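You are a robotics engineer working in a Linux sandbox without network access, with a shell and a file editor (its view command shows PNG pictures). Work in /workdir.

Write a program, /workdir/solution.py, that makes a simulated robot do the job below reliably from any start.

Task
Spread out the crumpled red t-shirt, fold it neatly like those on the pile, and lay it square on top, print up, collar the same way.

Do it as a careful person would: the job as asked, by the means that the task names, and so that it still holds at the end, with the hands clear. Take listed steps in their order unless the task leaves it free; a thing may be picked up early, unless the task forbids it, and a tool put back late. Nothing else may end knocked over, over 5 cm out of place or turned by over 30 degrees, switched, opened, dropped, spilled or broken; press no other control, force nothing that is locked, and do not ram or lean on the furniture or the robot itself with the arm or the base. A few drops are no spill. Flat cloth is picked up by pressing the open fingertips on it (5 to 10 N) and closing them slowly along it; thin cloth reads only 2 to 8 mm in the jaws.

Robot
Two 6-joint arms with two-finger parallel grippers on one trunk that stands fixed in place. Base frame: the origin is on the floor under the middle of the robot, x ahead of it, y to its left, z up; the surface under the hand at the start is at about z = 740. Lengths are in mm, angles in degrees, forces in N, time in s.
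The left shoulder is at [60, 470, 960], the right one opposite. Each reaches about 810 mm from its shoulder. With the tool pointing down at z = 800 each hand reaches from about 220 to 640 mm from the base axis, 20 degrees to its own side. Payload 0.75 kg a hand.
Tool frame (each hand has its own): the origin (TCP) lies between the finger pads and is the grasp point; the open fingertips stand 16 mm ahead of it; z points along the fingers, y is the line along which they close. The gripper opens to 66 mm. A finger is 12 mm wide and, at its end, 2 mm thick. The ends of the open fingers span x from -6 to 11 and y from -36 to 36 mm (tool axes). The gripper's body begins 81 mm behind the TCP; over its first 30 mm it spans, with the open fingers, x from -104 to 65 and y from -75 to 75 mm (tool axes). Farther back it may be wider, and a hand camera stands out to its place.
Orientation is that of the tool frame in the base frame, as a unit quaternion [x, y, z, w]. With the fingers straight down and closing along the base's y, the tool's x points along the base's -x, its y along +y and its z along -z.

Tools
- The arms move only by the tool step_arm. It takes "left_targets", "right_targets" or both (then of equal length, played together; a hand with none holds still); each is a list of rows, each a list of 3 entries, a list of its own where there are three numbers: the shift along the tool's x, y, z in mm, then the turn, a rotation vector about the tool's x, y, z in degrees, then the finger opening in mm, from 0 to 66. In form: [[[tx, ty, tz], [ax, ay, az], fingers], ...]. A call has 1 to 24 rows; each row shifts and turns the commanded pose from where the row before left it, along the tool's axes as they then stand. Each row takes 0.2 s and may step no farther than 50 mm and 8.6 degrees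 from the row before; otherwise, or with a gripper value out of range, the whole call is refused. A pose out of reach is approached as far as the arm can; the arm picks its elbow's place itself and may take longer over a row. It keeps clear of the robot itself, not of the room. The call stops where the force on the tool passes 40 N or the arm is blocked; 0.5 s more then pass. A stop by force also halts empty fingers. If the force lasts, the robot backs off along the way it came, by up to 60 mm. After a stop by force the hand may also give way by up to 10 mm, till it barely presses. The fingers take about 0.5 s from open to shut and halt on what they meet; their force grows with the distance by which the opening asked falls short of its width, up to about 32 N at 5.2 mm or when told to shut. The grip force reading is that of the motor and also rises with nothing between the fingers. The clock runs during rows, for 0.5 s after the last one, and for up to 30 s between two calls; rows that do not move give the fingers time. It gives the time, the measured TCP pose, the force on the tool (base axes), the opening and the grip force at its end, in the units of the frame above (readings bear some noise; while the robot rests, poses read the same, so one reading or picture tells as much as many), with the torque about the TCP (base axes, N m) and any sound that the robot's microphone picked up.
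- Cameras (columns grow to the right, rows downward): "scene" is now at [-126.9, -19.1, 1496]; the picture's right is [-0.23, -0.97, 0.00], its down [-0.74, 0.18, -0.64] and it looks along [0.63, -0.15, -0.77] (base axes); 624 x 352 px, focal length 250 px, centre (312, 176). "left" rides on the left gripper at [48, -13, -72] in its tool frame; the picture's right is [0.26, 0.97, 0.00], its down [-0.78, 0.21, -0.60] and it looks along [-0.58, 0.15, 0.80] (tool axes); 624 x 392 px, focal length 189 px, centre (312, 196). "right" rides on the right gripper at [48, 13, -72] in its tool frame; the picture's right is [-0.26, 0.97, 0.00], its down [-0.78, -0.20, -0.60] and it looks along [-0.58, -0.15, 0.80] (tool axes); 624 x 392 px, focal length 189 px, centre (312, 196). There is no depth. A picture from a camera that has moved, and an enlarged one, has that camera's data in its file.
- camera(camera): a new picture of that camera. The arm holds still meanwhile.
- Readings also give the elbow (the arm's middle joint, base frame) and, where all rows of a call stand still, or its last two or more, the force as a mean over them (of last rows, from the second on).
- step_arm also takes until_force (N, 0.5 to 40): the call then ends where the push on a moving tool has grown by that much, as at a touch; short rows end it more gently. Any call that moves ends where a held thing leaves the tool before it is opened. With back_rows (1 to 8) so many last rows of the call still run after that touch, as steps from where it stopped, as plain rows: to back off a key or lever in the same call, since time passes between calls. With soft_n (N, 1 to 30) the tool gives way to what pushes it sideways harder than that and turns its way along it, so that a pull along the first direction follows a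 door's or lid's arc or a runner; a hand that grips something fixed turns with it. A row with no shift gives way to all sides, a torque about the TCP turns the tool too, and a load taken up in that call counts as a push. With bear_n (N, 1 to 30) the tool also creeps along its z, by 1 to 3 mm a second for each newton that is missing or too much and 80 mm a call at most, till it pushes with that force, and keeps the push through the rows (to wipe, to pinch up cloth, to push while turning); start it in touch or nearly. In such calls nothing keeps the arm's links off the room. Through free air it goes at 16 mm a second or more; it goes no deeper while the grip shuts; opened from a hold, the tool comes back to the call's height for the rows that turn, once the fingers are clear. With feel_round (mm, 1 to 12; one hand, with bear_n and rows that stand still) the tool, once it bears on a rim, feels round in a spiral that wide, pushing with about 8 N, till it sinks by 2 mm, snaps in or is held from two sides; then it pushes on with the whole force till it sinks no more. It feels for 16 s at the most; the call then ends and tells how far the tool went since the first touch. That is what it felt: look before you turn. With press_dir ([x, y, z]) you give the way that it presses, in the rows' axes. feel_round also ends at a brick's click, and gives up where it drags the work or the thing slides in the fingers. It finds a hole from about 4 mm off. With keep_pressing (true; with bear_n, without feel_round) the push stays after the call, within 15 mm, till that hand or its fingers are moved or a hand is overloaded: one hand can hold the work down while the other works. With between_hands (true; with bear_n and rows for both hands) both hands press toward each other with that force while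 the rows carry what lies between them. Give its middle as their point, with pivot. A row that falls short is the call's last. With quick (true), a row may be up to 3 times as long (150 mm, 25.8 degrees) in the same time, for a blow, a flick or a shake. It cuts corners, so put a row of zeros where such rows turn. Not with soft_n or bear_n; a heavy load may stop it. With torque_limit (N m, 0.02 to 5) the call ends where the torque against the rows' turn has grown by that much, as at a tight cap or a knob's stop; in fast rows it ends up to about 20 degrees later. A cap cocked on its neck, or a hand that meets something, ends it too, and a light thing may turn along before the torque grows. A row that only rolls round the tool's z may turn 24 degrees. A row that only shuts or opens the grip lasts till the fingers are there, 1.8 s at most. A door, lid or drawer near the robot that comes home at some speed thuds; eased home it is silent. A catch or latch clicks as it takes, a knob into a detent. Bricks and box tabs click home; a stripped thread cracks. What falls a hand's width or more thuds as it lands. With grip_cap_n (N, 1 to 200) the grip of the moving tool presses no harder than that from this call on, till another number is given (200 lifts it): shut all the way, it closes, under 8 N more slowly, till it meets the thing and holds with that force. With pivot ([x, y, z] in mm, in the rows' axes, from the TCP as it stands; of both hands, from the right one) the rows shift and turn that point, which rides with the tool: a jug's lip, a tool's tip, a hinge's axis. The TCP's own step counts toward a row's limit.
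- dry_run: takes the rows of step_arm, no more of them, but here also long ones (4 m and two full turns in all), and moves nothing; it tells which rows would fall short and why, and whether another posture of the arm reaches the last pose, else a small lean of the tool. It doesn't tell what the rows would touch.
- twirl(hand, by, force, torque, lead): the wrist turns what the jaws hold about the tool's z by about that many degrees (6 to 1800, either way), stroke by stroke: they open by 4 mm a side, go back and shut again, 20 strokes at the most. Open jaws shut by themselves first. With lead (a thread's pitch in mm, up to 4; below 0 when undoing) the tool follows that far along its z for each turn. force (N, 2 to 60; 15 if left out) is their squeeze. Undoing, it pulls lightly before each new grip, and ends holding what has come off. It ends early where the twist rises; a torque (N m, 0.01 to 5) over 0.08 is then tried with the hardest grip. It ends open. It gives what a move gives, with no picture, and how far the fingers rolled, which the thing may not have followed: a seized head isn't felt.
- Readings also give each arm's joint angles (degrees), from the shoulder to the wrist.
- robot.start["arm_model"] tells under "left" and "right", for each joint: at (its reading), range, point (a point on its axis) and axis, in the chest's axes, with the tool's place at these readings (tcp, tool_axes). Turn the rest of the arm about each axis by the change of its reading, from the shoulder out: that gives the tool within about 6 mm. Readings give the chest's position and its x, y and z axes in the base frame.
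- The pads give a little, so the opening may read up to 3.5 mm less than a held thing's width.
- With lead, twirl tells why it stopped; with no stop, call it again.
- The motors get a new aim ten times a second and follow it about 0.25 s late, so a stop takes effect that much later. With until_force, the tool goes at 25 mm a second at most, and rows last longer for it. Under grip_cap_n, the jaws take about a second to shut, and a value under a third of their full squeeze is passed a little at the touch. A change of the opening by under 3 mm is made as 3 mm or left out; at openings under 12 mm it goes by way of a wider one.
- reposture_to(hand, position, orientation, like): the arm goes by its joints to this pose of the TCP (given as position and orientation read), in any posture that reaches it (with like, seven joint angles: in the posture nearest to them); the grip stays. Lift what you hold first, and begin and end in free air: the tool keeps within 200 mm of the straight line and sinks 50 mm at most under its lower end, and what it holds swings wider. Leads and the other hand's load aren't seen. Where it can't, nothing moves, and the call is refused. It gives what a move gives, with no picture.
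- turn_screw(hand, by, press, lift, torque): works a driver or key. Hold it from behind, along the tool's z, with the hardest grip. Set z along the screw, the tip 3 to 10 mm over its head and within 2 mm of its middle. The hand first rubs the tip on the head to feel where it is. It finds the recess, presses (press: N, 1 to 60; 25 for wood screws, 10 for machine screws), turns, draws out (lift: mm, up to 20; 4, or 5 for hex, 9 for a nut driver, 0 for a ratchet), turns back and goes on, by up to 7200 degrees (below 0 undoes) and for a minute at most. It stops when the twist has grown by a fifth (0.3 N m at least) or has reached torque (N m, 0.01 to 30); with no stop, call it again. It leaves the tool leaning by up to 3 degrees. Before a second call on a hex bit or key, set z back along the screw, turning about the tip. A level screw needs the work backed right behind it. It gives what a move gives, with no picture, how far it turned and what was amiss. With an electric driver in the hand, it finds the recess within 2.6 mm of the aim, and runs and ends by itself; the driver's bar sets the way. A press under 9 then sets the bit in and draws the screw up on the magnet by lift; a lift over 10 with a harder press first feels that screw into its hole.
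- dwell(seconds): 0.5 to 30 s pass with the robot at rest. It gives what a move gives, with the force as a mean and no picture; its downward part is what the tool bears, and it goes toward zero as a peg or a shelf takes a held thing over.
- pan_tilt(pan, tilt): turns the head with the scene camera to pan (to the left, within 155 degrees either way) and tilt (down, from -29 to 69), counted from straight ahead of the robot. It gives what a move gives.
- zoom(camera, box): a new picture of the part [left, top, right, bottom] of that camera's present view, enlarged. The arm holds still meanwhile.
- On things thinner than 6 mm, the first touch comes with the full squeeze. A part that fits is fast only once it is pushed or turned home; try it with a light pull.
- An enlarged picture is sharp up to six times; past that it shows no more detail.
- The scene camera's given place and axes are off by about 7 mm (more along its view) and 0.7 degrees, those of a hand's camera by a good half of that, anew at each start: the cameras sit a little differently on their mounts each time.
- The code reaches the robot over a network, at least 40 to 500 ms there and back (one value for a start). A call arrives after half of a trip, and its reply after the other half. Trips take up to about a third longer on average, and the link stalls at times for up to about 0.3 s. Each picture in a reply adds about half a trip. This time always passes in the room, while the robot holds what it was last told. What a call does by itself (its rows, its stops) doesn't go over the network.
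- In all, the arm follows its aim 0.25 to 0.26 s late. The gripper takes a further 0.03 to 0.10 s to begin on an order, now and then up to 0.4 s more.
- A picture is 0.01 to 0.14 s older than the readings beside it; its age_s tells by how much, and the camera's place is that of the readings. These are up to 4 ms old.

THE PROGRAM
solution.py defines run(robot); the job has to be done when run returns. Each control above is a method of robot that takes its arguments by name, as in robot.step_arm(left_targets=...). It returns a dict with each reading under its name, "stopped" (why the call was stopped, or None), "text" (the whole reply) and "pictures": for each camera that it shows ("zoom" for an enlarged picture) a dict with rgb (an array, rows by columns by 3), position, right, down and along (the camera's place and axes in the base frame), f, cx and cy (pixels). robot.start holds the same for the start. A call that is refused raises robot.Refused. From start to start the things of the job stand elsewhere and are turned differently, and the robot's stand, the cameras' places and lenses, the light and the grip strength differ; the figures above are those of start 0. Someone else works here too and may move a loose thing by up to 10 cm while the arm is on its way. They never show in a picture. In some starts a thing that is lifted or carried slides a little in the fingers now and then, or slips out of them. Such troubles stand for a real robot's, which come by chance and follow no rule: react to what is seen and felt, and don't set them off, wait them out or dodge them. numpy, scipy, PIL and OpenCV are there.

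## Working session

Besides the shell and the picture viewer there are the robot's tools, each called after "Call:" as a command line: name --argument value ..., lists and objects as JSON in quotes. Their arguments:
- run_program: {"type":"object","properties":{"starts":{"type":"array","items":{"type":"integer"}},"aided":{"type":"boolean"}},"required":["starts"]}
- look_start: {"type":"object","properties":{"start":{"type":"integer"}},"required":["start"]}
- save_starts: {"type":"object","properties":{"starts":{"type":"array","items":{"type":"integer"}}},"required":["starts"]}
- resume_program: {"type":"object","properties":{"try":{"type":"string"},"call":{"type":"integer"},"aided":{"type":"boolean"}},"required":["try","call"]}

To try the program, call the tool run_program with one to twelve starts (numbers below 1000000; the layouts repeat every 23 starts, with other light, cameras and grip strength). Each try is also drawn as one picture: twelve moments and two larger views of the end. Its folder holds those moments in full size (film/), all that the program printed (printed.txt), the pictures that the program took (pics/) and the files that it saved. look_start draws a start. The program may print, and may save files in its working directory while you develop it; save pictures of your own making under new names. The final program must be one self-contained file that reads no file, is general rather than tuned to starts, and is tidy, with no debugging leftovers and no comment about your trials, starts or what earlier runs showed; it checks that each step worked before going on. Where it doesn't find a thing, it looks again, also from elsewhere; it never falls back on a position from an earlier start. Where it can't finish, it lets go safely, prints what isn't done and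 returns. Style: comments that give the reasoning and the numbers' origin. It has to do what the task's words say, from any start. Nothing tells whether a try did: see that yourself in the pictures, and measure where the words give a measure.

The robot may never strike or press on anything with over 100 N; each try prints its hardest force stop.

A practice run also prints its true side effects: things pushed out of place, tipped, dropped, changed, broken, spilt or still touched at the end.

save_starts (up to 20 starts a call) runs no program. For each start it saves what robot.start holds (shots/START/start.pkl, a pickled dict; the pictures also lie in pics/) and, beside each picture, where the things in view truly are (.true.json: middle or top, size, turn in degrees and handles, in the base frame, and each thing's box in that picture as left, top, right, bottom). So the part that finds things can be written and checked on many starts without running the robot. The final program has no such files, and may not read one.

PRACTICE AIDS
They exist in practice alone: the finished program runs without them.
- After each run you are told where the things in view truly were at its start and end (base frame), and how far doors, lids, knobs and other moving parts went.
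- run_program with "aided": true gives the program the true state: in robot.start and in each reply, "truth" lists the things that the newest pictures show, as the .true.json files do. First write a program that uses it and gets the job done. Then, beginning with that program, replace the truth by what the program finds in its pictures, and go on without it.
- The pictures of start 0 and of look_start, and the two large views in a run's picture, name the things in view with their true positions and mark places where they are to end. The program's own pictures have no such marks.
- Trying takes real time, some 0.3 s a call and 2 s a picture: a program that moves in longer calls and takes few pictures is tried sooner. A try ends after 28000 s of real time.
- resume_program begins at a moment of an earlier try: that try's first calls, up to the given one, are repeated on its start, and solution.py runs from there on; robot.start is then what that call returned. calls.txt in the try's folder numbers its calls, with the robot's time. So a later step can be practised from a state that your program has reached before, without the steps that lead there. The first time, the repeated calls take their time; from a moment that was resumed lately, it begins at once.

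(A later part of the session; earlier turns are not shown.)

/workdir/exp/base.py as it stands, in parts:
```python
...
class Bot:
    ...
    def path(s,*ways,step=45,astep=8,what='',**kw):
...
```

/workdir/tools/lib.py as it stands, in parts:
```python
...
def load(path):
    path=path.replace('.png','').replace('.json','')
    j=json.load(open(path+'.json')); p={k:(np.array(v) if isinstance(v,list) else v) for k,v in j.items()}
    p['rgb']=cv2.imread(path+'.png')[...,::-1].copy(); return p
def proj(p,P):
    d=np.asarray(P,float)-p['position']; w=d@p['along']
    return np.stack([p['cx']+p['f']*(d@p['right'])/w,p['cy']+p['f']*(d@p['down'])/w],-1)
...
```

```bash
cd /workdir && ls && cat exp/base.py && cat exp/e5.py
```

```text
exp
pics
runs
shots
solution.py
start0
tools
view
import numpy as np, time, os, cv2, pickle
from scipy.spatial.transform import Rotation as Rot
TABLE=740.
SH={'left':np.array([60.,470,960]),'right':np.array([60.,-470,960])}
SIDE={'left':1,'right':-1}
DOWN = Rot.from_quat([0,1,0,0])
TIP=np.array([3.,0,15])
def ori(yaw,lean=0,roll=0):
    "fingers down, closing across the heading yaw, leaning toward the heading"
    return Rot.from_euler('z',yaw,degrees=True)*Rot.from_euler('x',roll,degrees=True)*Rot.from_euler('y',-lean,degrees=True)*DOWN
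def heading(h,p):
    d=np.asarray(p)[:2]-SH[h][:2]; return np.degrees(np.arctan2(d[1],d[0]))
def slack(h,tip,R):
    w=np.asarray(tip,float)-R.apply(TIP+[0,0,200])-SH[h]; r=np.hypot(w[0],w[1])
    if w[2]>90: return 603-np.hypot(r,w[2])
    return 300-np.hypot(r-302,w[2]-46) if r>302 else 300
def aim(h,tip,yaw=None,margin=14,lo=0):
    "least lean, then least turn toward the radial heading, that reaches"
    rad=heading(h,tip); yaw=rad if yaw is None else yaw
    for f in np.linspace(0,1,11):
        for lean in range(lo,43 if tip[2]<850 else 81,2):
            R=ori(yaw+f*(rad-yaw),lean)
            if slack(h,tip,R)>margin: return R
    print('   !! no reach',h,tip)
    return ori(rad,42)
def proj(p,P):
    d=np.asarray(P,float)-p['position']; w=d@p['along']
    return np.stack([p['cx']+p['f']*(d@p['right'])/w,p['cy']+p['f']*(d@p['down'])/w],-1)
def back(p,uv,z):
    uv=np.asarray(uv,float); r=p['along']+((uv[...,0:1]-p['cx'])*p['right']+(uv[...,1:2]-p['cy'])*p['down'])/p['f']
    return p['position']+r*((z-p['position'][2])/r[...,2:3])
def V(*a): return np.hstack(a).astype(float)
class Short(Exception): pass
class Bot:
    def __init__(s,robot):
        s.robot=robot; s.r=robot.start; s.g={h:(66 if s.r[h+'_finger_gap']>60 else 0 if s.r[h+'_grip_force']>5 else s.r[h+'_finger_gap']) for h in SH}; s.t=time.time(); s.n=0; s.view=None; s.tr(robot.start)
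        s.cmd={h:(s.pos(h),s.rot(h)) for h in SH}
    def pos(s,h): return np.array(s.r[h+'_position'],float)
    def rot(s,h): return Rot.from_quat(s.r[h+'_orientation'])
    def tip(s,h): return s.pos(h)+s.rot(h).apply(TIP)
    def ctip(s,h): return s.cmd[h][0]+s.cmd[h][1].apply(TIP)
    def log(s,what,hs):
        r=s.r; s.n+=1
        print(f"{s.n} t={r['clock']} real={time.time()-s.t:.0f} {what}",*[f"| {h[0]} {s.tip(h).round().astype(int).tolist()} lag{(s.tip(h)-s.ctip(h)).round().astype(int).tolist()} Fz{r[h+'_contact_force'][2]:.0f} gap {r[h+'_finger_gap']} {r[h+'_grip_force']:.0f}" for h in hs], r['stopped'] or ''); s.t=time.time()
        extra=[l for l in r['text'].split('\n') if not l.startswith(('left_','right_','chest','head','clock','left joints','right joints'))]
        if extra: print('    ',extra)
    def path(s,*ways,step=45,astep=8,what='',**kw):
        "each way: {hand:(tip,R or None[,g])}"
        hs=sorted({h for w in ways for h in w if h in SH}); rows={h:[] for h in hs}; poses={h:[] for h in hs}
        cur={h:(s.ctip(h),s.cmd[h][1],s.g[h]) for h in hs}; last={h:s.cmd[h] for h in hs}
        for w in ways:
            tgt={h:tuple(c if v is None else v for v,c in zip((tuple(w.get(h,()))+(None,)*3)[:3],cur[h])) for h in hs}
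            st=w.get('step',step)
            n=int(max([w.get('n',1)]+[np.ceil(np.linalg.norm(np.array(tgt[h][0])-cur[h][0])/st) for h in hs]+[np.ceil(np.degrees((cur[h][1].inv()*tgt[h][1]).magnitude())/astep) for h in hs]))
            for h in hs:
                d=np.array(tgt[h][0],float)-cur[h][0]; rv=(cur[h][1].inv()*tgt[h][1]).as_rotvec()
                for i in range(1,n+1):
                    R=cur[h][1]*Rot.from_rotvec(rv*i/n); p=cur[h][0]+d*i/n-R.apply(TIP); p0,R0=last[h]
                    if slack(h,p+R.apply(TIP),R)<0: print('   !! slack',h,p.round())
                    rows[h].append([R0.inv().apply(p-p0).round(4).tolist(),(R0.inv()*R).as_rotvec(degrees=True).round(4).tolist(),float(tgt[h][2])]); last[h]=(p,R); poses[h].append((p,R))
                cur[h]=(np.array(tgt[h][0],float),tgt[h][1],tgt[h][2])
        n=len(rows[hs[0]])
        for i in range(0,n,24):
            s.r=s.robot.step_arm(**{h+'_targets':v[i:i+24] for h,v in rows.items()},**kw)
            for h in hs: s.cmd[h]=poses[h][min(n,i+24)-1]; s.g[h]=rows[h][min(n,i+24)-1][2]
            s.log(what,hs)
            if s.r['stopped'] or 'out of reach' in s.r['text'] or any(np.linalg.norm(s.tip(h)-s.ctip(h))>35 for h in hs):
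                print('   !! short',[s.r[h+'_joint angles'] for h in hs])
                for h in hs: s.cmd[h]=(s.pos(h),s.rot(h))
                raise Short
        return s.r
    def cam(s,c='scene'):
        r=s.robot.camera(camera=c); s.n+=1; p=r['pictures'][c]; s.tr(r)
        if c=='scene': s.view=p
        return p
    def tr(s,r):
        for t in r.get('truth') or []:
            if 'own_corners' in t: s.shirt=t; s.oc=np.array(t['own_corners']); s.neck=np.array(t['neck']); print('   pic',s.n,s.oc.astype(int).tolist(),'neck',s.neck.astype(int).tolist(),'open',t['lies_open'],'top',t['top_z'])
            if t['name']=='folded green t-shirt' and t['centre'][2]>785: s.pile=np.array(t['centre'])
    def zoom(s,lo,hi):
        if s.view is None: s.cam()
        P=np.array([[x,y,z] for x in (lo[0],hi[0]) for y in (lo[1],hi[1]) for z in (lo[2],hi[2])],float); u=proj(s.view,P)
        a=np.clip(u.min(0),0,[623,351]); b=np.clip(u.max(0),1,[624,352])
        r=s.robot.zoom(camera='scene',box=[int(a[0]),int(a[1]),int(b[0]),int(b[1])]); s.n+=1; s.tr(r); return r['pictures']['zoom']
    def table(s): return s.zoom([220,-260,740],[740,330,760])
    def parkway(s,*hs): return {h:([300,SIDE[h]*420,980],ori(-SIDE[h]*20),40) for h in hs}
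    def pinch(s,picks,gap=36,press=6,z=TABLE,pre=()):
        "picks: {hand:(xy,R)}"
        s.path(*pre,{h:(V(p[:2],z+80),R,gap) for h,(p,R) in picks.items()},{h:(V(p[:2],z+45),) for h,(p,R) in picks.items()},what='hover')
        lag={h:s.tip(h)-s.ctip(h) for h in picks}
        for h in picks: s.cam(h)
        s.path({h:(V(p[:2],z-2)-lag[h],) for h,(p,R) in picks.items()},step=25,what='down')
        deep={h:s.tip(h)[2]-s.ctip(h)[2]-lag[h][2] for h in picks}
        s.path({h:(s.ctip(h)+[0,0,deep[h]-press],) for h in picks},{h:(None,None,gap*.65) for h in picks},{h:(None,None,13) for h in picks},{h:(None,None,0) for h in picks},what='close')
        return all(s.r[h+'_finger_gap']>1 for h in picks)
    def letgo(s,*hs,gap=26,up=50):
        return [{h:(None,None,gap) for h in hs},{h:(s.ctip(h)-s.cmd[h][1].apply([0,0,up*.6])+[0,0,up*.4],) for h in hs}]
def unit(v): return v/np.linalg.norm(v)
L,R='left','right'
def at(h,p,yaw=None,lo=0): return (V(p),aim(h,V(p),yaw,lo=lo,margin=22))
def frame(b):
    hem=b.oc[:2,:2].mean(0); ax=unit(b.neck[:2]-hem); side=np.array([ax[1],-ax[0]])
    return hem,ax,side
def arc(h,p0,p1,yaw,hi,z1,n=6):
    out=[]
    for i in range(1,n+1):
        t=i/n; c=(1-np.cos(np.pi*t))/2
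        out.append({h:at(h,V(p0+(p1-p0)*c,TABLE+hi*np.sin(np.pi*t)+(z1-TABLE)*t),yaw),'step':35})
    return out
def go(robot):
    b=Bot(robot)
    var={394:0,411:1,389:2,413:3,407:4,475:5}[int(b.shirt['centre'][0])]
    b.r=robot.pan_tilt(pan=0,tilt=45); b.n+=1
    b.path(b.parkway(L,R),what='park'); b.table()
    c=np.array(b.shirt['centre'][:2]); p=b.oc[0,:2]; p=p+10*unit(c-p)
    if not b.pinch({L:(p,aim(L,V(p,TABLE)))}): return
    b.path({L:at(L,V(p,900))},{L:at(L,[380,0,1300])},what='hang'); b.zoom([380,-150,740],[380,150,1300])
    b.path({L:at(L,[380,50,1270])},{L:at(L,[380,220,1110])},what='trail'); b.table()
    p=b.oc[2,:2]+[0,14]
    if not b.pinch({R:(p,aim(R,V(p,TABLE)))}): return
    b.path({L:at(L,[450,280,1120]),R:at(R,[450,-80,1000])},{L:at(L,[600,310,1130]),R:at(R,[600,-170,1130])},what='diag'); b.zoom([600,-200,740],[600,350,1150])
    b.path({L:at(L,[560,310,1080]),R:at(R,[560,-170,1080])},{L:at(L,[330,310,820]),R:at(R,[330,-170,840])},{L:at(L,[300,310,770]),R:at(R,[300,-170,820])},
           {L:(None,None,30)},b.parkway(L),what='lay'); b.table()
    p=b.oc[3,:2]; p=p+14*unit(np.array(b.shirt['centre'][:2])-p)
    if not b.pinch({L:(p,aim(L,V(p,TABLE)))}): return
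    yc=50
    def both(x,dy,z): return {h:at(h,[x,yc+SIDE[h]*dy,z]) for h in SH}
    b.path(both(500,190,1000),both(600,212,1160),what='tee'); b.zoom([600,-200,740],[600,300,1180])
    x0=max(b.pile[0]-190,230)+70
    b.path(both(610,212,1130),both(560,212,1050),both(x0+60,212,810),both(x0,212,755),what='lay')
    b.table()
    b.path(*b.letgo(L,R),b.parkway(L,R),what='park'); b.table()
    # sleeves
    hem,ax,side=frame(b); half=88
    picks={};tg={}
    for h,k in ((L,3),(R,2)):
        tipp=b.oc[k,:2]; u=(tipp-hem)@side; v=(tipp-hem)@ax
        if var%2: u-=np.sign(u)*25; v-=30
        else: u-=np.sign(u)*12; v-=10
        p=hem+ax*v+side*u; picks[h]=(p,aim(h,V(p,TABLE),0)); tg[h]=(hem+ax*v+side*(np.sign(u)*2*half-u),abs(u)-half)
    if not b.pinch(picks): return
    for h in (L,R):
        b.path(*arc(h,picks[h][0],tg[h][0],0,tg[h][1]*.75,TABLE+20),what='sleeve')
        b.path(*b.letgo(h),b.parkway(h),what='park')
    b.table()
    picks={};tg={}
    for h in (L,R):
        v=max(25,(hem[0]-575)); u=SIDE[h]*142
        p=hem+ax*v+side*u; picks[h]=(p,aim(h,V(p,TABLE),0)); tg[h]=(hem+ax*v+side*(np.sign(u)*2*(half+6)-u),abs(u)-half)
    if not b.pinch(picks): return
    for h in (L,R):
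        b.path(*arc(h,picks[h][0],tg[h][0],0,tg[h][1]*.9,TABLE+12,4),what='side')
        b.path(*b.letgo(h),b.parkway(h),what='park')
    b.table()
    top=(b.neck[:2]-hem)@ax
    picks={h:(hem+ax*(top-12)+side*SIDE[h]*68,ori(-SIDE[h]*90,32)) for h in SH}
    if not b.pinch(picks,gap=50): return
    ym=np.mean([p[0][1] for p in picks.values()]); x1=picks[L][0][0]
    def pair(x,z,yaw=70): return {h:at(h,[x,ym+SIDE[h]*68,z],-SIDE[h]*yaw,32) for h in SH}
    xh=min(hem[0],590); xf=xh-200
    b.path(pair(x1,800,85),pair(x1-10,860,85),pair(xf-90,910,80),pair(xf,930),pair(xf+100,890),pair(xf+170,820),pair(xf+205,770),what='half')
    b.table()
    b.path(*b.letgo(L,R),b.parkway(L,R),what='park'); b.table()
    p=np.array([min(c[0] for c in b.shirt['corners'])+14,b.shirt['centre'][1]])
    if not b.pinch({R:(p,aim(R,V(p,TABLE),90))},gap=66): return
    px,py=b.pile[:2]
    b.path({R:at(R,V(p+[30,0],850),90)},{R:at(R,V(p+[100,0],1060),90)},what='up'); b.zoom([p[0]+100,-200,740],[p[0]+100,200,1100])
    b.path({R:at(R,[px+90,py,1060],90)},what='over'); b.zoom([px-120,py-200,740],[px+120,py+200,1100])
    b.path({R:at(R,[px+75,py,1015],90)},{R:at(R,[px-10,py,940],90)},{R:at(R,[px-70,py,865],90)},{R:at(R,[px-95,py,812],90)},what='down',step=30)
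    b.path(*b.letgo(R,gap=50),{R:([250,-600,1000],ori(0))},what='park'); b.zoom([px-150,py-150,740],[px+150,py+150,830])
def run(robot):
    try: go(robot)
    except Short: pass
```

```bash
cd /workdir && cat tools/lib.py tools/sheet.py tools/orth.py tools/fake.py; ls runs; ls runs/010_start0 runs/010_start0/pics; cat runs/010_start0/calls.txt | head -70
```

```text
import json, numpy as np, cv2, glob, os
def load(path):
    path=path.replace('.png','').replace('.json','')
    j=json.load(open(path+'.json')); p={k:(np.array(v) if isinstance(v,list) else v) for k,v in j.items()}
    p['rgb']=cv2.imread(path+'.png')[...,::-1].copy(); return p
def proj(p,P):
    d=np.asarray(P,float)-p['position']; w=d@p['along']
    return np.stack([p['cx']+p['f']*(d@p['right'])/w,p['cy']+p['f']*(d@p['down'])/w],-1)
def back(p,uv,z):
    uv=np.asarray(uv,float); r=p['along']+((uv[...,0:1]-p['cx'])*p['right']+(uv[...,1:2]-p['cy'])*p['down'])/p['f']
    return p['position']+r*((z-p['position'][2])/r[...,2:3])
def ortho(p,x0,x1,y0,y1,z=742,s=1.0):
    X,Y=np.meshgrid(np.arange(x1,x0,-s),np.arange(y1,y0,-s),indexing='ij')
    uv=proj(p,np.stack([X,Y,np.full_like(X,z)],-1)).astype(np.float32)-0.5
    return cv2.remap(p['rgb'],uv[...,0],uv[...,1],cv2.INTER_CUBIC)
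def grid(ims,cols,scale=1.0):
    h=max(i.shape[0] for i in ims); w=max(i.shape[1] for i in ims)
    ims=[np.pad(i,((0,h-i.shape[0]),(0,w-i.shape[1]),(0,0))) for i in ims]
    while len(ims)%cols: ims.append(np.zeros_like(ims[0]))
    g=np.vstack([np.hstack(ims[r:r+cols]) for r in range(0,len(ims),cols)])
    return cv2.resize(g,None,fx=scale,fy=scale,interpolation=cv2.INTER_AREA) if scale!=1 else g
def save(name,im): cv2.imwrite('/workdir/view/'+name+'.png',np.ascontiguousarray(im[...,::-1]))
import sys; sys.path.insert(0,'/workdir/tools')
from lib import *
# usage: sheet.py runprefix [pattern] [cols] [scale] [from] [to]
d=sorted(glob.glob(f'/workdir/runs/{sys.argv[1]}*'))[0]
pat=sys.argv[2] if len(sys.argv)>2 else '*'
cols=int(sys.argv[3]) if len(sys.argv)>3 else 3
sc=float(sys.argv[4]) if len(sys.argv)>4 else 0.8
fs=[f for f in sorted(glob.glob(f'{d}/pics/{pat}.png')) if not os.path.basename(f).startswith('000')]
if len(sys.argv)>5: fs=[f for f in fs if int(sys.argv[5])<=int(os.path.basename(f).split('_')[0])<=int(sys.argv[6])]
ims=[]
for f in fs:
    im=cv2.imread(f)[...,::-1].copy(); cv2.putText(im,os.path.basename(f)[:-4],(4,18),0,0.6,(255,255,0),2); ims.append(im)
save('a',grid(ims,cols,sc)); print(len(ims))
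import sys; sys.path.insert(0,'/workdir/tools')
from lib import *
def gridded(p,x0=220,x1=740,y0=-260,y1=380,z=743,s=1.0,label=''):
    o=ortho(p,x0,x1,y0,y1,z,s).copy()
    for x in range(-1000,1000,50):
        for y in range(-1000,1000,50):
            c=(int((y1-y)/s),int((x1-x)/s)); cv2.circle(o,c,2 if x%100==0 and y%100==0 else 1,(0,255,255),-1)
            if x==int(np.ceil(x0/100+.2))*100 and y%100==0: cv2.putText(o,str(y),(c[0]-12,o.shape[0]-3),0,.4,(255,255,255),1)
            if y==0 and x%100==0: cv2.putText(o,str(x),(1,c[1]+4),0,.4,(255,255,255),1)
    cv2.putText(o,label,(30,14),0,.5,(255,255,0),1)
    return o
if __name__=='__main__':
    s=float(sys.argv[1]); cols=int(sys.argv[2])
    save('a',grid([gridded(load(glob.glob('/workdir/runs/'+a.replace(':','*/pics/')+'*.png')[0]),s=s,label=a) for a in sys.argv[3:]],cols))
import sys,pickle,json,numpy as np
sys.path.insert(0,'/workdir')
from scipy.spatial.transform import Rotation as Rot
import solution
class Fake:
    def __init__(s,i):
        s.start=pickle.load(open(f'/workdir/shots/{i}/start.pkl','rb')); s.start['truth']=json.load(open(f'/workdir/shots/{i}/pics/000_scene.true.json'))['things']; s.r=dict(s.start); s.k=0
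    def step_arm(s,**kw):
        s.r=dict(s.r)
        for h in ('left','right'):
            for t,a,g in kw.get(h+'_targets',[]):
                assert np.linalg.norm(t)<=50 and np.linalg.norm(a)<=8.6,(t,a)
                R=Rot.from_quat(s.r[h+'_orientation']); s.r[h+'_position']=(np.array(s.r[h+'_position'])+R.apply(t)).tolist(); s.r[h+'_orientation']=(R*Rot.from_rotvec(a,degrees=True)).as_quat().tolist(); s.r[h+'_finger_gap']=max(g,2.3)
        s.r['clock']=round(s.r['clock']+.7+.2*max(len(v) for k,v in kw.items() if 'targets' in k),1)
        s.k+=1
        t=s.r['truth'][0]
        if s.k==7: t['own_corners'][2]=[380,0,742]
        if s.k==12: t['own_corners'][3]=[610,130,742]
        if s.k==20: t.update(own_corners=[[680,200,742],[680,-100,742],[330,-180,742],[330,280,742]],neck=[270,50,742])
        return s.r
    def pan_tilt(s,**k): return s.r
    def camera(s,**k): return s.r
    def zoom(s,**k): return dict(s.r,pictures={'zoom':s.r['pictures']['scene']})
solution.run(Fake(int(sys.argv[1])))
002_start1
004_start0
005_start0
006_start0
006_start1
006_start2
007_start0
008_start0
009_start0
010_start0
010_start1
010_start2
010_start3
010_start4
010_start7
011_start7
runs/010_start0:
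calls.txt
film
film.png
pics
printed.txt
solution.py

runs/010_start0/pics:
000_left.json
000_left.png
000_right.json
000_right.png
000_scene.json
000_scene.png
003_scene.json
003_scene.png
004_zoom.json
004_zoom.png
006_left.json
006_left.png
011_zoom.json
011_zoom.png
014_zoom.json
014_zoom.png
016_right.json
016_right.png
022_zoom.json
022_zoom.png
025_zoom.json
025_zoom.png
027_left.json
027_left.png
032_zoom.json
032_zoom.png
035_zoom.json
035_zoom.png
037_zoom.json
037_zoom.png
040_left.json
040_left.png
041_right.json
041_right.png
051_zoom.json
051_zoom.png
053_left.json
053_left.png
054_right.json
054_right.png
064_zoom.json
064_zoom.png
067_left.json
067_left.png
068_right.json
068_right.png
073_zoom.json
073_zoom.png
076_zoom.json
076_zoom.png
078_right.json
078_right.png
083_zoom.json
083_zoom.png
085_zoom.json
085_zoom.png
089_zoom.json
089_zoom.png
1 1.3 s pan_tilt
2 3.5 s step_arm
3 3.8 s camera
4 4.1 s zoom
5 6.7 s step_arm
6 7.0 s camera
7 8.4 s step_arm
8 19.7 s step_arm
9 23.2 s step_arm
10 23.4 s zoom
11 26.1 s step_arm
12 26.3 s zoom
13 29.7 s step_arm
14 29.9 s camera
15 31.2 s step_arm
16 37.7 s step_arm
17 40.8 s step_arm
18 41.0 s zoom
19 46.1 s step_arm
20 46.3 s zoom
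21 48.9 s step_arm
22 49.1 s camera
23 50.5 s step_arm
24 57.5 s step_arm
25 60.8 s step_arm
26 61.0 s zoom
27 64.6 s step_arm
28 64.8 s zoom
29 67.8 s step_arm
30 68.0 s zoom
31 70.5 s step_arm
32 70.7 s camera
33 71.0 s camera
34 72.4 s step_arm
35 79.3 s step_arm
36 82.5 s step_arm
37 86.0 s step_arm
38 89.9 s step_arm
39 94.0 s step_arm
40 94.2 s zoom
41 97.3 s step_arm
42 97.5 s camera
43 97.8 s camera
44 99.3 s step_arm
45 110.6 s step_arm
46 112.7 s step_arm
47 116.2 s step_arm
48 118.8 s step_arm
49 122.7 s step_arm
50 122.9 s zoom
51 126.0 s step_arm
52 126.2 s camera
53 126.5 s camera
54 128.0 s step_arm
55 135.1 s step_arm
56 139.4 s step_arm
57 139.6 s zoom
58 148.2 s step_arm
59 148.4 s zoom
60 151.8 s step_arm
61 152.1 s camera
62 153.5 s step_arm
63 156.4 s step_arm
64 158.9 s step_arm
65 159.2 s zoom
66 162.2 s step_arm
67 162.4 s zoom
68 165.6 s step_arm
69 169.5 s step_arm
70 169.7 s zoom
```

```bash
cd /workdir && python tools/sheet.py 010_start0 '*zoom' 4 0.6; cat runs/010_start0/printed.txt | cut -c1-220 | head -120
```

```text
15
   pic 0 [[438, 176, 757], [318, 35, 741], [571, 74, 744], [424, 3, 756]] neck [422, 15, 750] open 0.35 top 788.0
2 t=3.5 real=5 park | l [299, 419, 978] lag[-1, -1, -2] Fz2 gap 40.0 0 | r [301, -419, 978] lag[1, 1, -2] Fz2 gap 40.0 0 
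   pic 3 [[438, 176, 757], [318, 35, 741], [571, 74, 744], [424, 3, 756]] neck [422, 15, 750] open 0.35 top 788.0
   pic 4 [[438, 176, 757], [318, 35, 741], [571, 74, 744], [424, 3, 756]] neck [422, 15, 750] open 0.35 top 788.0
5 t=6.7 real=7 hover | l [434, 168, 791] lag[-1, 1, 6] Fz2 gap 36.0 0 
   pic 6 [[438, 176, 757], [318, 35, 741], [571, 74, 744], [424, 3, 756]] neck [422, 15, 750] open 0.35 top 788.0
7 t=8.4 real=20 down | l [437, 164, 743] lag[1, -1, 10] Fz10 gap 36.0 0 
8 t=19.7 real=319 close | l [437, 159, 743] lag[1, -6, 12] Fz13 gap 4.6 6 
9 t=23.2 real=93 hang | l [378, 6, 1299] lag[-2, 6, -1] Fz-9 gap 2.3 32 
   pic 10 [[372, 21, 1302], [292, -49, 1030], [392, 3, 789], [363, -18, 953]] neck [354, -89, 869] open 0.11 top 1311.0
11 t=26.1 real=60 trail | l [379, 219, 1117] lag[-1, -1, 7] Fz2 gap 2.3 32 
   pic 12 [[377, 223, 1133], [299, 281, 849], [411, 53, 741], [400, 172, 773]] neck [330, 102, 757] open 0.18 top 1133.0
13 t=29.7 real=72 hover | r [412, 65, 788] lag[1, -2, 3] Fz2 gap 36.0 0 
   pic 14 [[377, 224, 1132], [298, 222, 846], [411, 53, 741], [400, 172, 772]] neck [330, 102, 757] open 0.18 top 1132.0
15 t=31.2 real=22 down | r [414, 70, 747] lag[3, 1, 11] Fz8 gap 36.0 0 
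16 t=37.7 real=96 close | r [413, 72, 746] lag[3, 3, 8] Fz6 gap 3.2 7 
17 t=40.8 real=61 diag | l [596, 310, 1136] lag[-4, 0, 6] Fz4 gap 2.3 31 | r [600, -167, 1112] lag[0, 3, -18] Fz-4 gap 2.9 7 
   pic 18 [[588, 314, 1145], [614, 115, 931], [593, -175, 1103], [604, 203, 823]] neck [595, -47, 893] open 0.14 top 1150.0
19 t=46.1 real=82 lay | l [297, 418, 973] lag[-3, -2, -7] Fz-4 gap 40.3 0 | r [302, -168, 823] lag[2, 2, 3] Fz2 gap 2.9 6 
   pic 20 [[310, 318, 761], [443, 106, 747], [297, -185, 825], [522, 197, 741]] neck [465, -57, 742] open 0.55 top 835.0
21 t=48.9 real=35 hover | l [510, 188, 789] lag[-2, 0, 4] Fz2 gap 36.2 0 
   pic 22 [[310, 318, 761], [443, 106, 747], [297, -185, 825], [522, 197, 741]] neck [465, -57, 742] open 0.56 top 834.0
23 t=50.5 real=18 down | l [513, 186, 743] lag[0, -2, 9] Fz9 gap 36.2 0 
24 t=57.5 real=65 close | l [516, 184, 743] lag[3, -4, 10] Fz9 gap 3.7 5 
25 t=60.8 real=27 tee | l [604, 260, 1136] lag[4, -2, -24] Fz-2 gap 3.4 4 | r [603, -160, 1138] lag[3, 2, -22] Fz1 gap 2.8 6 
   pic 26 [[622, 194, 793], [575, -110, 820], [598, -166, 1126], [605, 261, 1132]] neck [653, 40, 1028] open 0.19 top 1147.0
27 t=64.6 real=26 lay | l [306, 258, 762] lag[6, -4, 7] Fz4 gap 3.4 4 | r [306, -160, 764] lag[6, 2, 9] Fz3 gap 2.8 6 
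   pic 28 [[583, 196, 742], [573, -111, 742], [300, -176, 765], [304, 262, 759]] neck [415, 48, 753] open 0.63 top 777.0
29 t=67.8 real=16 park | l [298, 418, 973] lag[-2, -2, -7] Fz-5 gap 40.4 0 | r [299, -418, 973] lag[-1, 2, -7] Fz-6 gap 39.8 0 
   pic 30 [[583, 196, 742], [573, -111, 742], [311, -187, 747], [307, 269, 755]] neck [418, 48, 747] open 0.65 top 774.0
31 t=70.5 real=3 hover | l [319, 255, 792] lag[2, -2, 7] Fz4 gap 36.4 0 | r [322, -177, 790] lag[1, -2, 5] Fz2 gap 35.8 0 
   pic 32 [[583, 196, 742], [573, -111, 742], [311, -187, 747], [307, 269, 755]] neck [418, 48, 747] open 0.65 top 774.0
   pic 33 [[583, 196, 742], [573, -111, 742], [311, -187, 747], [307, 269, 755]] neck [418, 48, 747] open 0.65 top 774.0
34 t=72.4 real=7 down | l [321, 253, 743] lag[6, -6, 12] Fz18 gap 36.0 0 | r [325, -171, 743] lag[5, 3, 10] Fz10 gap 35.6 0 
35 t=79.3 real=64 close | l [322, 248, 743] lag[7, -10, 13] Fz18 gap 5.0 10 | r [325, -167, 743] lag[5, 7, 10] Fz9 gap 2.4 6 
36 t=82.5 real=29 sleeve | l [309, 26, 764] lag[1, 3, 4] Fz3 gap 4.6 8 
37 t=86.0 real=29 park | l [301, 417, 977] lag[1, -3, -3] Fz0 gap 39.6 0 
38 t=89.9 real=24 sleeve | r [334, 103, 768] lag[3, 1, 8] Fz3 gap 2.3 6 
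39 t=94.0 real=24 park | r [299, -418, 974] lag[-1, 2, -6] Fz-6 gap 40.2 0 
   pic 40 [[580, 179, 755], [574, -110, 742], [307, 61, 793], [291, 35, 776]] neck [406, 45, 746] open 0.48 top 804.0
41 t=97.3 real=4 hover | l [558, 187, 789] lag[0, 2, 4] Fz1 gap 35.6 0 | r [547, -100, 791] lag[-1, -1, 6] Fz2 gap 36.2 0 
   pic 42 [[580, 179, 755], [574, -110, 742], [307, 61, 793], [291, 35, 776]] neck [406, 45, 746] open 0.48 top 804.0
   pic 43 [[580, 179, 755], [574, -110, 742], [307, 61, 793], [291, 35, 776]] neck [406, 45, 746] open 0.48 top 804.0
44 t=99.3 real=7 down | l [561, 182, 744] lag[4, -2, 10] Fz8 gap 35.4 0 | r [551, -96, 745] lag[2, 2, 12] Fz8 gap 36.1 0 
45 t=110.6 real=70 close | l [561, 178, 744] lag[4, -6, 11] Fz7 gap 2.3 12 | r [552, -93, 744] lag[3, 4, 11] Fz8 gap 2.6 7 
46 t=112.7 real=14 side | l [557, 88, 760] lag[2, -1, 8] Fz3 gap 2.3 11 
47 t=116.2 real=19 park | l [303, 417, 976] lag[3, -3, -4] Fz1 gap 40.3 0 
48 t=118.8 real=17 side | r [553, 0, 761] lag[1, 3, 9] Fz3 gap 2.6 7 
49 t=122.7 real=16 park | r [303, -418, 978] lag[3, 2, -2] Fz1 gap 39.5 0 
   pic 50 [[570, 96, 763], [567, -10, 758], [309, 60, 793], [294, 34, 776]] neck [408, 45, 746] open 0.4 top 804.0
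51 t=126.0 real=4 hover | l [422, 117, 790] lag[0, 1, 5] Fz3 gap 50.3 0 | r [418, -23, 790] lag[0, -3, 5] Fz2 gap 49.4 0 
   pic 52 [[570, 96, 763], [567, -10, 758], [309, 60, 793], [294, 34, 776]] neck [408, 45, 746] open 0.4 top 804.0
   pic 53 [[570, 96, 763], [567, -10, 758], [309, 60, 793], [294, 34, 776]] neck [408, 45, 746] open 0.4 top 804.0
54 t=128.0 real=10 down | l [426, 112, 747] lag[3, -3, 14] Fz12 gap 50.0 0 | r [422, -14, 753] lag[4, 3, 20] Fz15 gap 49.8 0 
55 t=135.1 real=116 close | l [427, 111, 747] lag[4, -4, 11] Fz8 gap 3.8 32 | r [420, -13, 753] lag[2, 5, 11] Fz6 gap 4.6 8 
56 t=139.4 real=82 half | l [579, 114, 774] lag[-4, -2, 4] Fz3 gap 3.7 32 | r [580, -19, 774] lag[-3, 1, 4] Fz4 gap 3.5 5 
   pic 57 [[538, 67, 741], [533, 7, 741], [459, 42, 805], [443, 47, 781]] neck [563, 53, 757] open 0.18 top 813.0
58 t=148.2 real=84 park | l [303, 418, 977] lag[3, -2, -3] Fz2 gap 39.7 0 | r [302, -418, 978] lag[2, 2, -2] Fz2 gap 40.6 0 
   pic 59 [[537, 66, 741], [530, 6, 741], [451, 48, 795], [434, 48, 767]] neck [561, 49, 759] open 0.2 top 808.0
60 t=151.8 real=7 hover | r [460, 45, 790] lag[-1, -2, 5] Fz2 gap 66.0 0 
   pic 61 [[537, 66, 741], [530, 6, 741], [451, 50, 791], [434, 47, 767]] neck [561, 49, 759] open 0.2 top 800.0
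62 t=153.5 real=21 down | r [468, 54, 757] lag[6, 5, 24] Fz13 gap 65.8 0 
63 t=156.4 real=44 close | r [468, 52, 759] lag[6, 2, 13] Fz7 gap 8.5 32 
64 t=158.9 real=29 up | r [561, 49, 1036] lag[0, 2, -24] Fz-4 gap 8.2 32 
   pic 65 [[618, 26, 785], [585, 49, 742], [565, 32, 1067], [555, 48, 1040]] neck [559, 90, 893] open 0.1 top 1067.0
66 t=162.2 real=32 over | r [464, -377, 1052] lag[4, 4, -8] Fz2 gap 8.2 33 
   pic 67 [[543, -417, 770], [517, -414, 765], [470, -350, 1080], [461, -374, 1058]] neck [476, -411, 908] open 0.1 top 1090.0
68 t=165.6 real=35 down | r [280, -379, 819] lag[5, 2, 7] Fz6 gap 8.2 32 
69 t=169.5 real=27 park | r [247, -598, 995] lag[-3, 2, -5] Fz-4 gap 50.0 0 
   pic 70 [[541, -419, 749], [528, -423, 745], [276, -352, 850], [256, -367, 824]] neck [411, -417, 829] open 0.27 top 853.0
```

View /workdir/view/a.png

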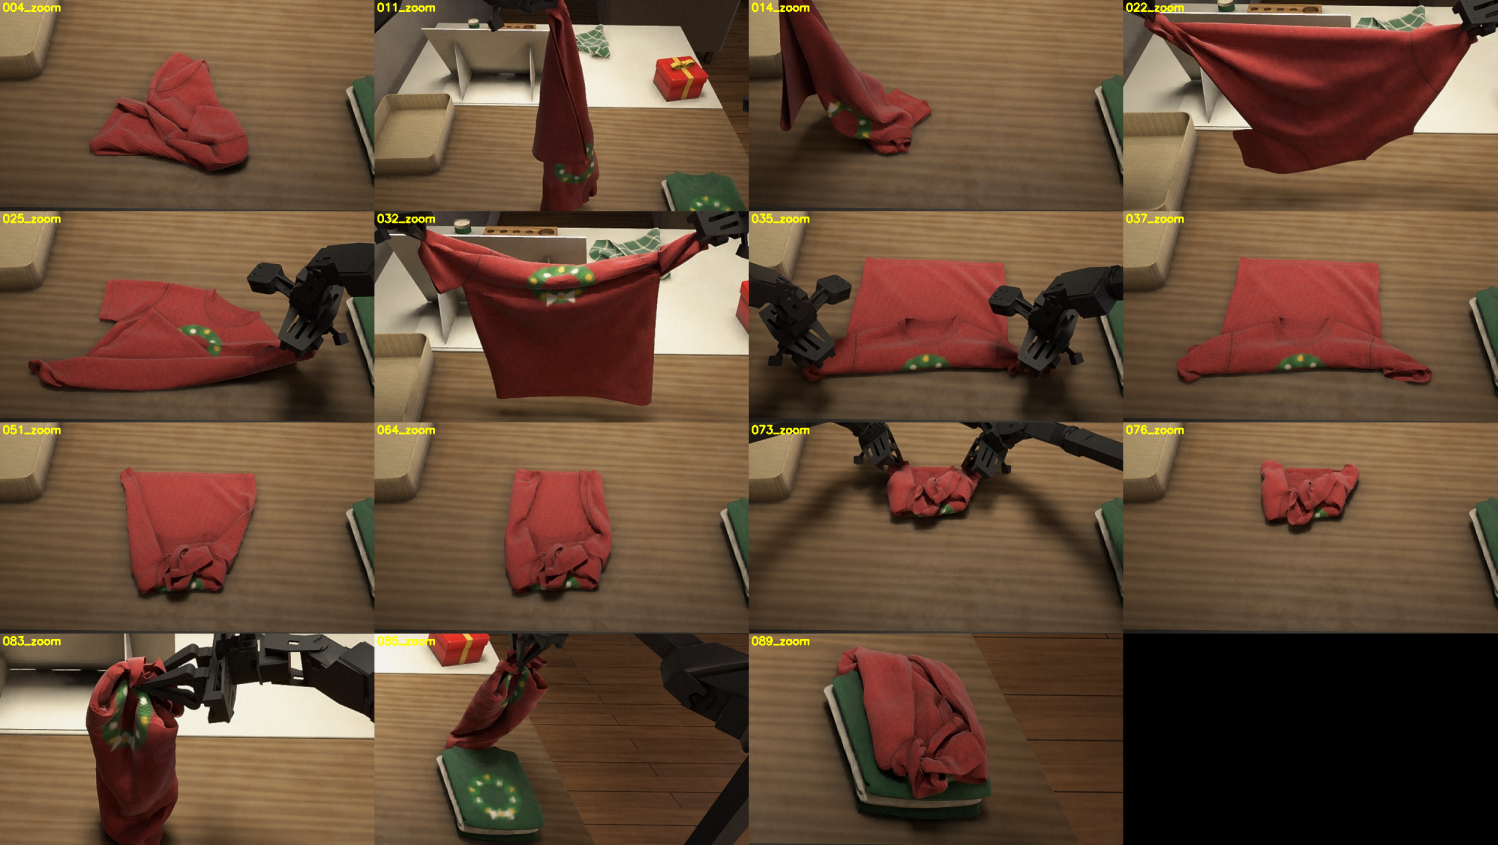

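View /workdir/start0/pics/000_scene.png

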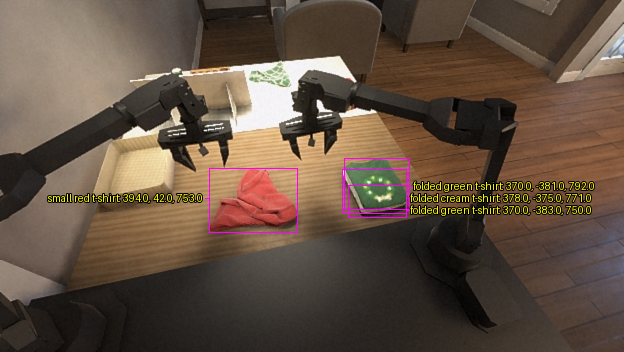

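```bash
cd /workdir && grep -h "\['" runs/010_*/printed.txt | cut -c1-260 | sort | uniq -c | sort -rn | head -20; cat shots/0/pics/000_scene.true.json | head -c 2500; echo; python - <<'E'
import sys,pickle; sys.path.insert(0,'tools')
from lib import *
for i in range(0,27):
    s=pickle.load(open(f'shots/{i}/start.pkl','rb')); p=s['pictures']['scene']; T=json.load(open(f'shots/{i}/pics/000_scene.true.json'))['things']
    sh=[t for t in T if 'own_corners' in t]; pl=[t for t in T if t['name']=='folded green t-shirt' and t['centre'][2]>785]
    def col(P):
        u=proj(p,np.array(P,float)).astype(int)
        if not(2<u[0]<621 and 2<u[1]<349): return None
        return np.median(p['rgb'][u[1]-2:u[1]+3,u[0]-2:u[0]+3].reshape(-1,3),0).astype(int).tolist()
    if sh and pl:
        c=pl[0]['centre']
        print(i,'shirt',col(sh[0]['centre']),'wood',col([300,280,740]),col([c[0]+230,c[1]+100,740]),'pile',col([c[0]+60,c[1]+65,802]),'plate',col([100,0,820]))
E
```

```text
      1      ['right hand out of reach, approached as far as the arm can: row 3 (row 3: joint 2 at its end (1 is at the shoulder); short by 10.0 mm and 0.0 degrees)']
      1      ['right hand out of reach, approached as far as the arm can: row 14 (row 14: joint 2 at its end (1 is at the shoulder); short by 12.0 mm and 1.0 degrees)']
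      1      ['left hand out of reach, approached as far as the arm can: row 2 (row 2: the arm would meet the other arm; short by 11.0 mm and 0.0 degrees)']
{"time_s": 0.0, "things": [{"name": "small red t-shirt", "centre": [394.0, 42.0, 753.0], "corners": [[571.0, 74.0, 744.0], [324.0, 209.0, 746.0], [296.0, -65.0, 763.0], [538.0, -5.0, 743.0]], "top_z": 788.0, "own_corners": [[438.0, 176.0, 757.0], [318.0, 35.0, 741.0], [571.0, 74.0, 744.0], [424.0, 3.0, 756.0]], "lies_open": 0.35, "neck": [422.0, 15.0, 750.0], "box": [209, 168, 297, 232]}, {"name": "folded green t-shirt", "centre": [370.0, -381.0, 792.0], "size": [189.0, 229.0, 21.0], "yaw": -90.0, "tilt": 0, "foot_top_z": [782.0, 802.0], "box": [344, 158, 409, 209]}, {"name": "folded cream t-shirt", "centre": [378.0, -375.0, 771.0], "size": [189.0, 229.0, 21.0], "yaw": -89.0, "tilt": 0, "foot_top_z": [758.0, 783.0], "box": [342, 169, 406, 213]}, {"name": "folded green t-shirt", "centre": [370.0, -383.0, 750.0], "size": [189.0, 229.0, 21.0], "yaw": -91.0, "tilt": 0, "foot_top_z": [738.0, 762.0], "box": [348, 185, 406, 217]}]}
0 shirt [214, 90, 81] wood [125, 96, 67] [203, 164, 117] pile [101, 132, 95] plate [79, 73, 67]
1 shirt [219, 106, 98] wood [143, 112, 78] [60, 56, 52] pile [106, 142, 106] plate [86, 84, 79]
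2 shirt [246, 132, 131] wood [183, 148, 120] [142, 116, 89] pile [134, 164, 133] plate [112, 106, 107]
3 shirt [231, 89, 83] wood [143, 105, 77] [235, 184, 143] pile [115, 152, 114] plate [122, 112, 108]
4 shirt [253, 142, 125] wood [170, 128, 85] [246, 201, 141] pile [153, 183, 126] plate [169, 150, 130]
5 shirt [213, 86, 76] wood [160, 123, 86] [199, 156, 110] pile [99, 129, 88] plate [82, 76, 68]
6 shirt [225, 87, 67] wood [176, 133, 83] [213, 164, 104] pile [108, 135, 83] plate [141, 123, 98]
7 shirt [212, 103, 94] wood [153, 114, 81] [33, 27, 24] pile [106, 123, 87] plate [99, 86, 78]
8 shirt [254, 120, 103] wood [127, 94, 64] [223, 174, 119] pile [124, 152, 107] plate [123, 109, 94]
9 shirt [151, 56, 48] wood [84, 61, 40] [33, 27, 20] pile [83, 105, 74] plate [68, 62, 55]
10 shirt [196, 79, 71] wood [108, 80, 55] [168, 129, 88] pile [97, 125, 91] plate [99, 90, 82]
11 shirt [152, 56, 48] wood [129, 94, 61] [21, 18, 17] pile [86, 110, 78] plate [72, 65, 56]
12 shirt [244, 112, 99] wood [198, 80, 71] [22, 17, 12] pile [120, 149, 108] plate [129, 119, 109]
13 shirt [190, 73, 65] wood [131, 68, 55] [194, 152, 103] pile [96, 125, 88] plate [67, 60, 53]
14 shirt [255, 117, 106] wood [176, 131, 93] [58, 52, 48] pile [139, 169, 122] plate [127, 113, 103]
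15 shirt [205, 86, 82] wood [144, 113, 86] [212, 170, 127] pile [123, 164, 130] plate [118, 114, 114]
16 shirt [239, 98, 87] wood [180, 135, 95] [206, 157, 109] pile [107, 128, 91] plate [147, 129, 115]
17 shirt [235, 98, 89] wood [177, 142, 101] [81, 63, 39] pile [121, 165, 116] plate [136, 130, 117]
18 shirt [255, 138, 127] wood [217, 168, 124] [247, 205, 152] pile [151, 182, 131] plate [170, 152, 140]
19 shirt [241, 120, 117] wood [177, 143, 111] [219, 179, 141] pile [126, 160, 125] plate [157, 152, 148]
20 shirt [203, 82, 69] wood [163, 127, 86] [19, 13, 9] pile [110, 140, 91] plate [123, 111, 96]
21 shirt [255, 148, 136] wood [243, 194, 142] [255, 240, 186] pile [166, 204, 153] plate [178, 165, 151]
22 shirt [213, 85, 75] wood [136, 101, 73] [21, 15, 11] pile [101, 124, 88] plate [80, 71, 65]
23 shirt [237, 112, 108] wood [178, 138, 102] [209, 164, 124] pile [106, 137, 106] plate [131, 123, 119]
24 shirt [253, 150, 145] wood [221, 182, 138] [250, 229, 177] pile [158, 203, 159] plate [146, 141, 136]
25 shirt [227, 84, 69] wood [158, 107, 66] [63, 35, 22] pile [115, 133, 88] plate [86, 70, 58]
26 shirt [246, 121, 110] wood [147, 116, 82] [225, 187, 137] pile [127, 166, 120] plate [150, 145, 133]
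```

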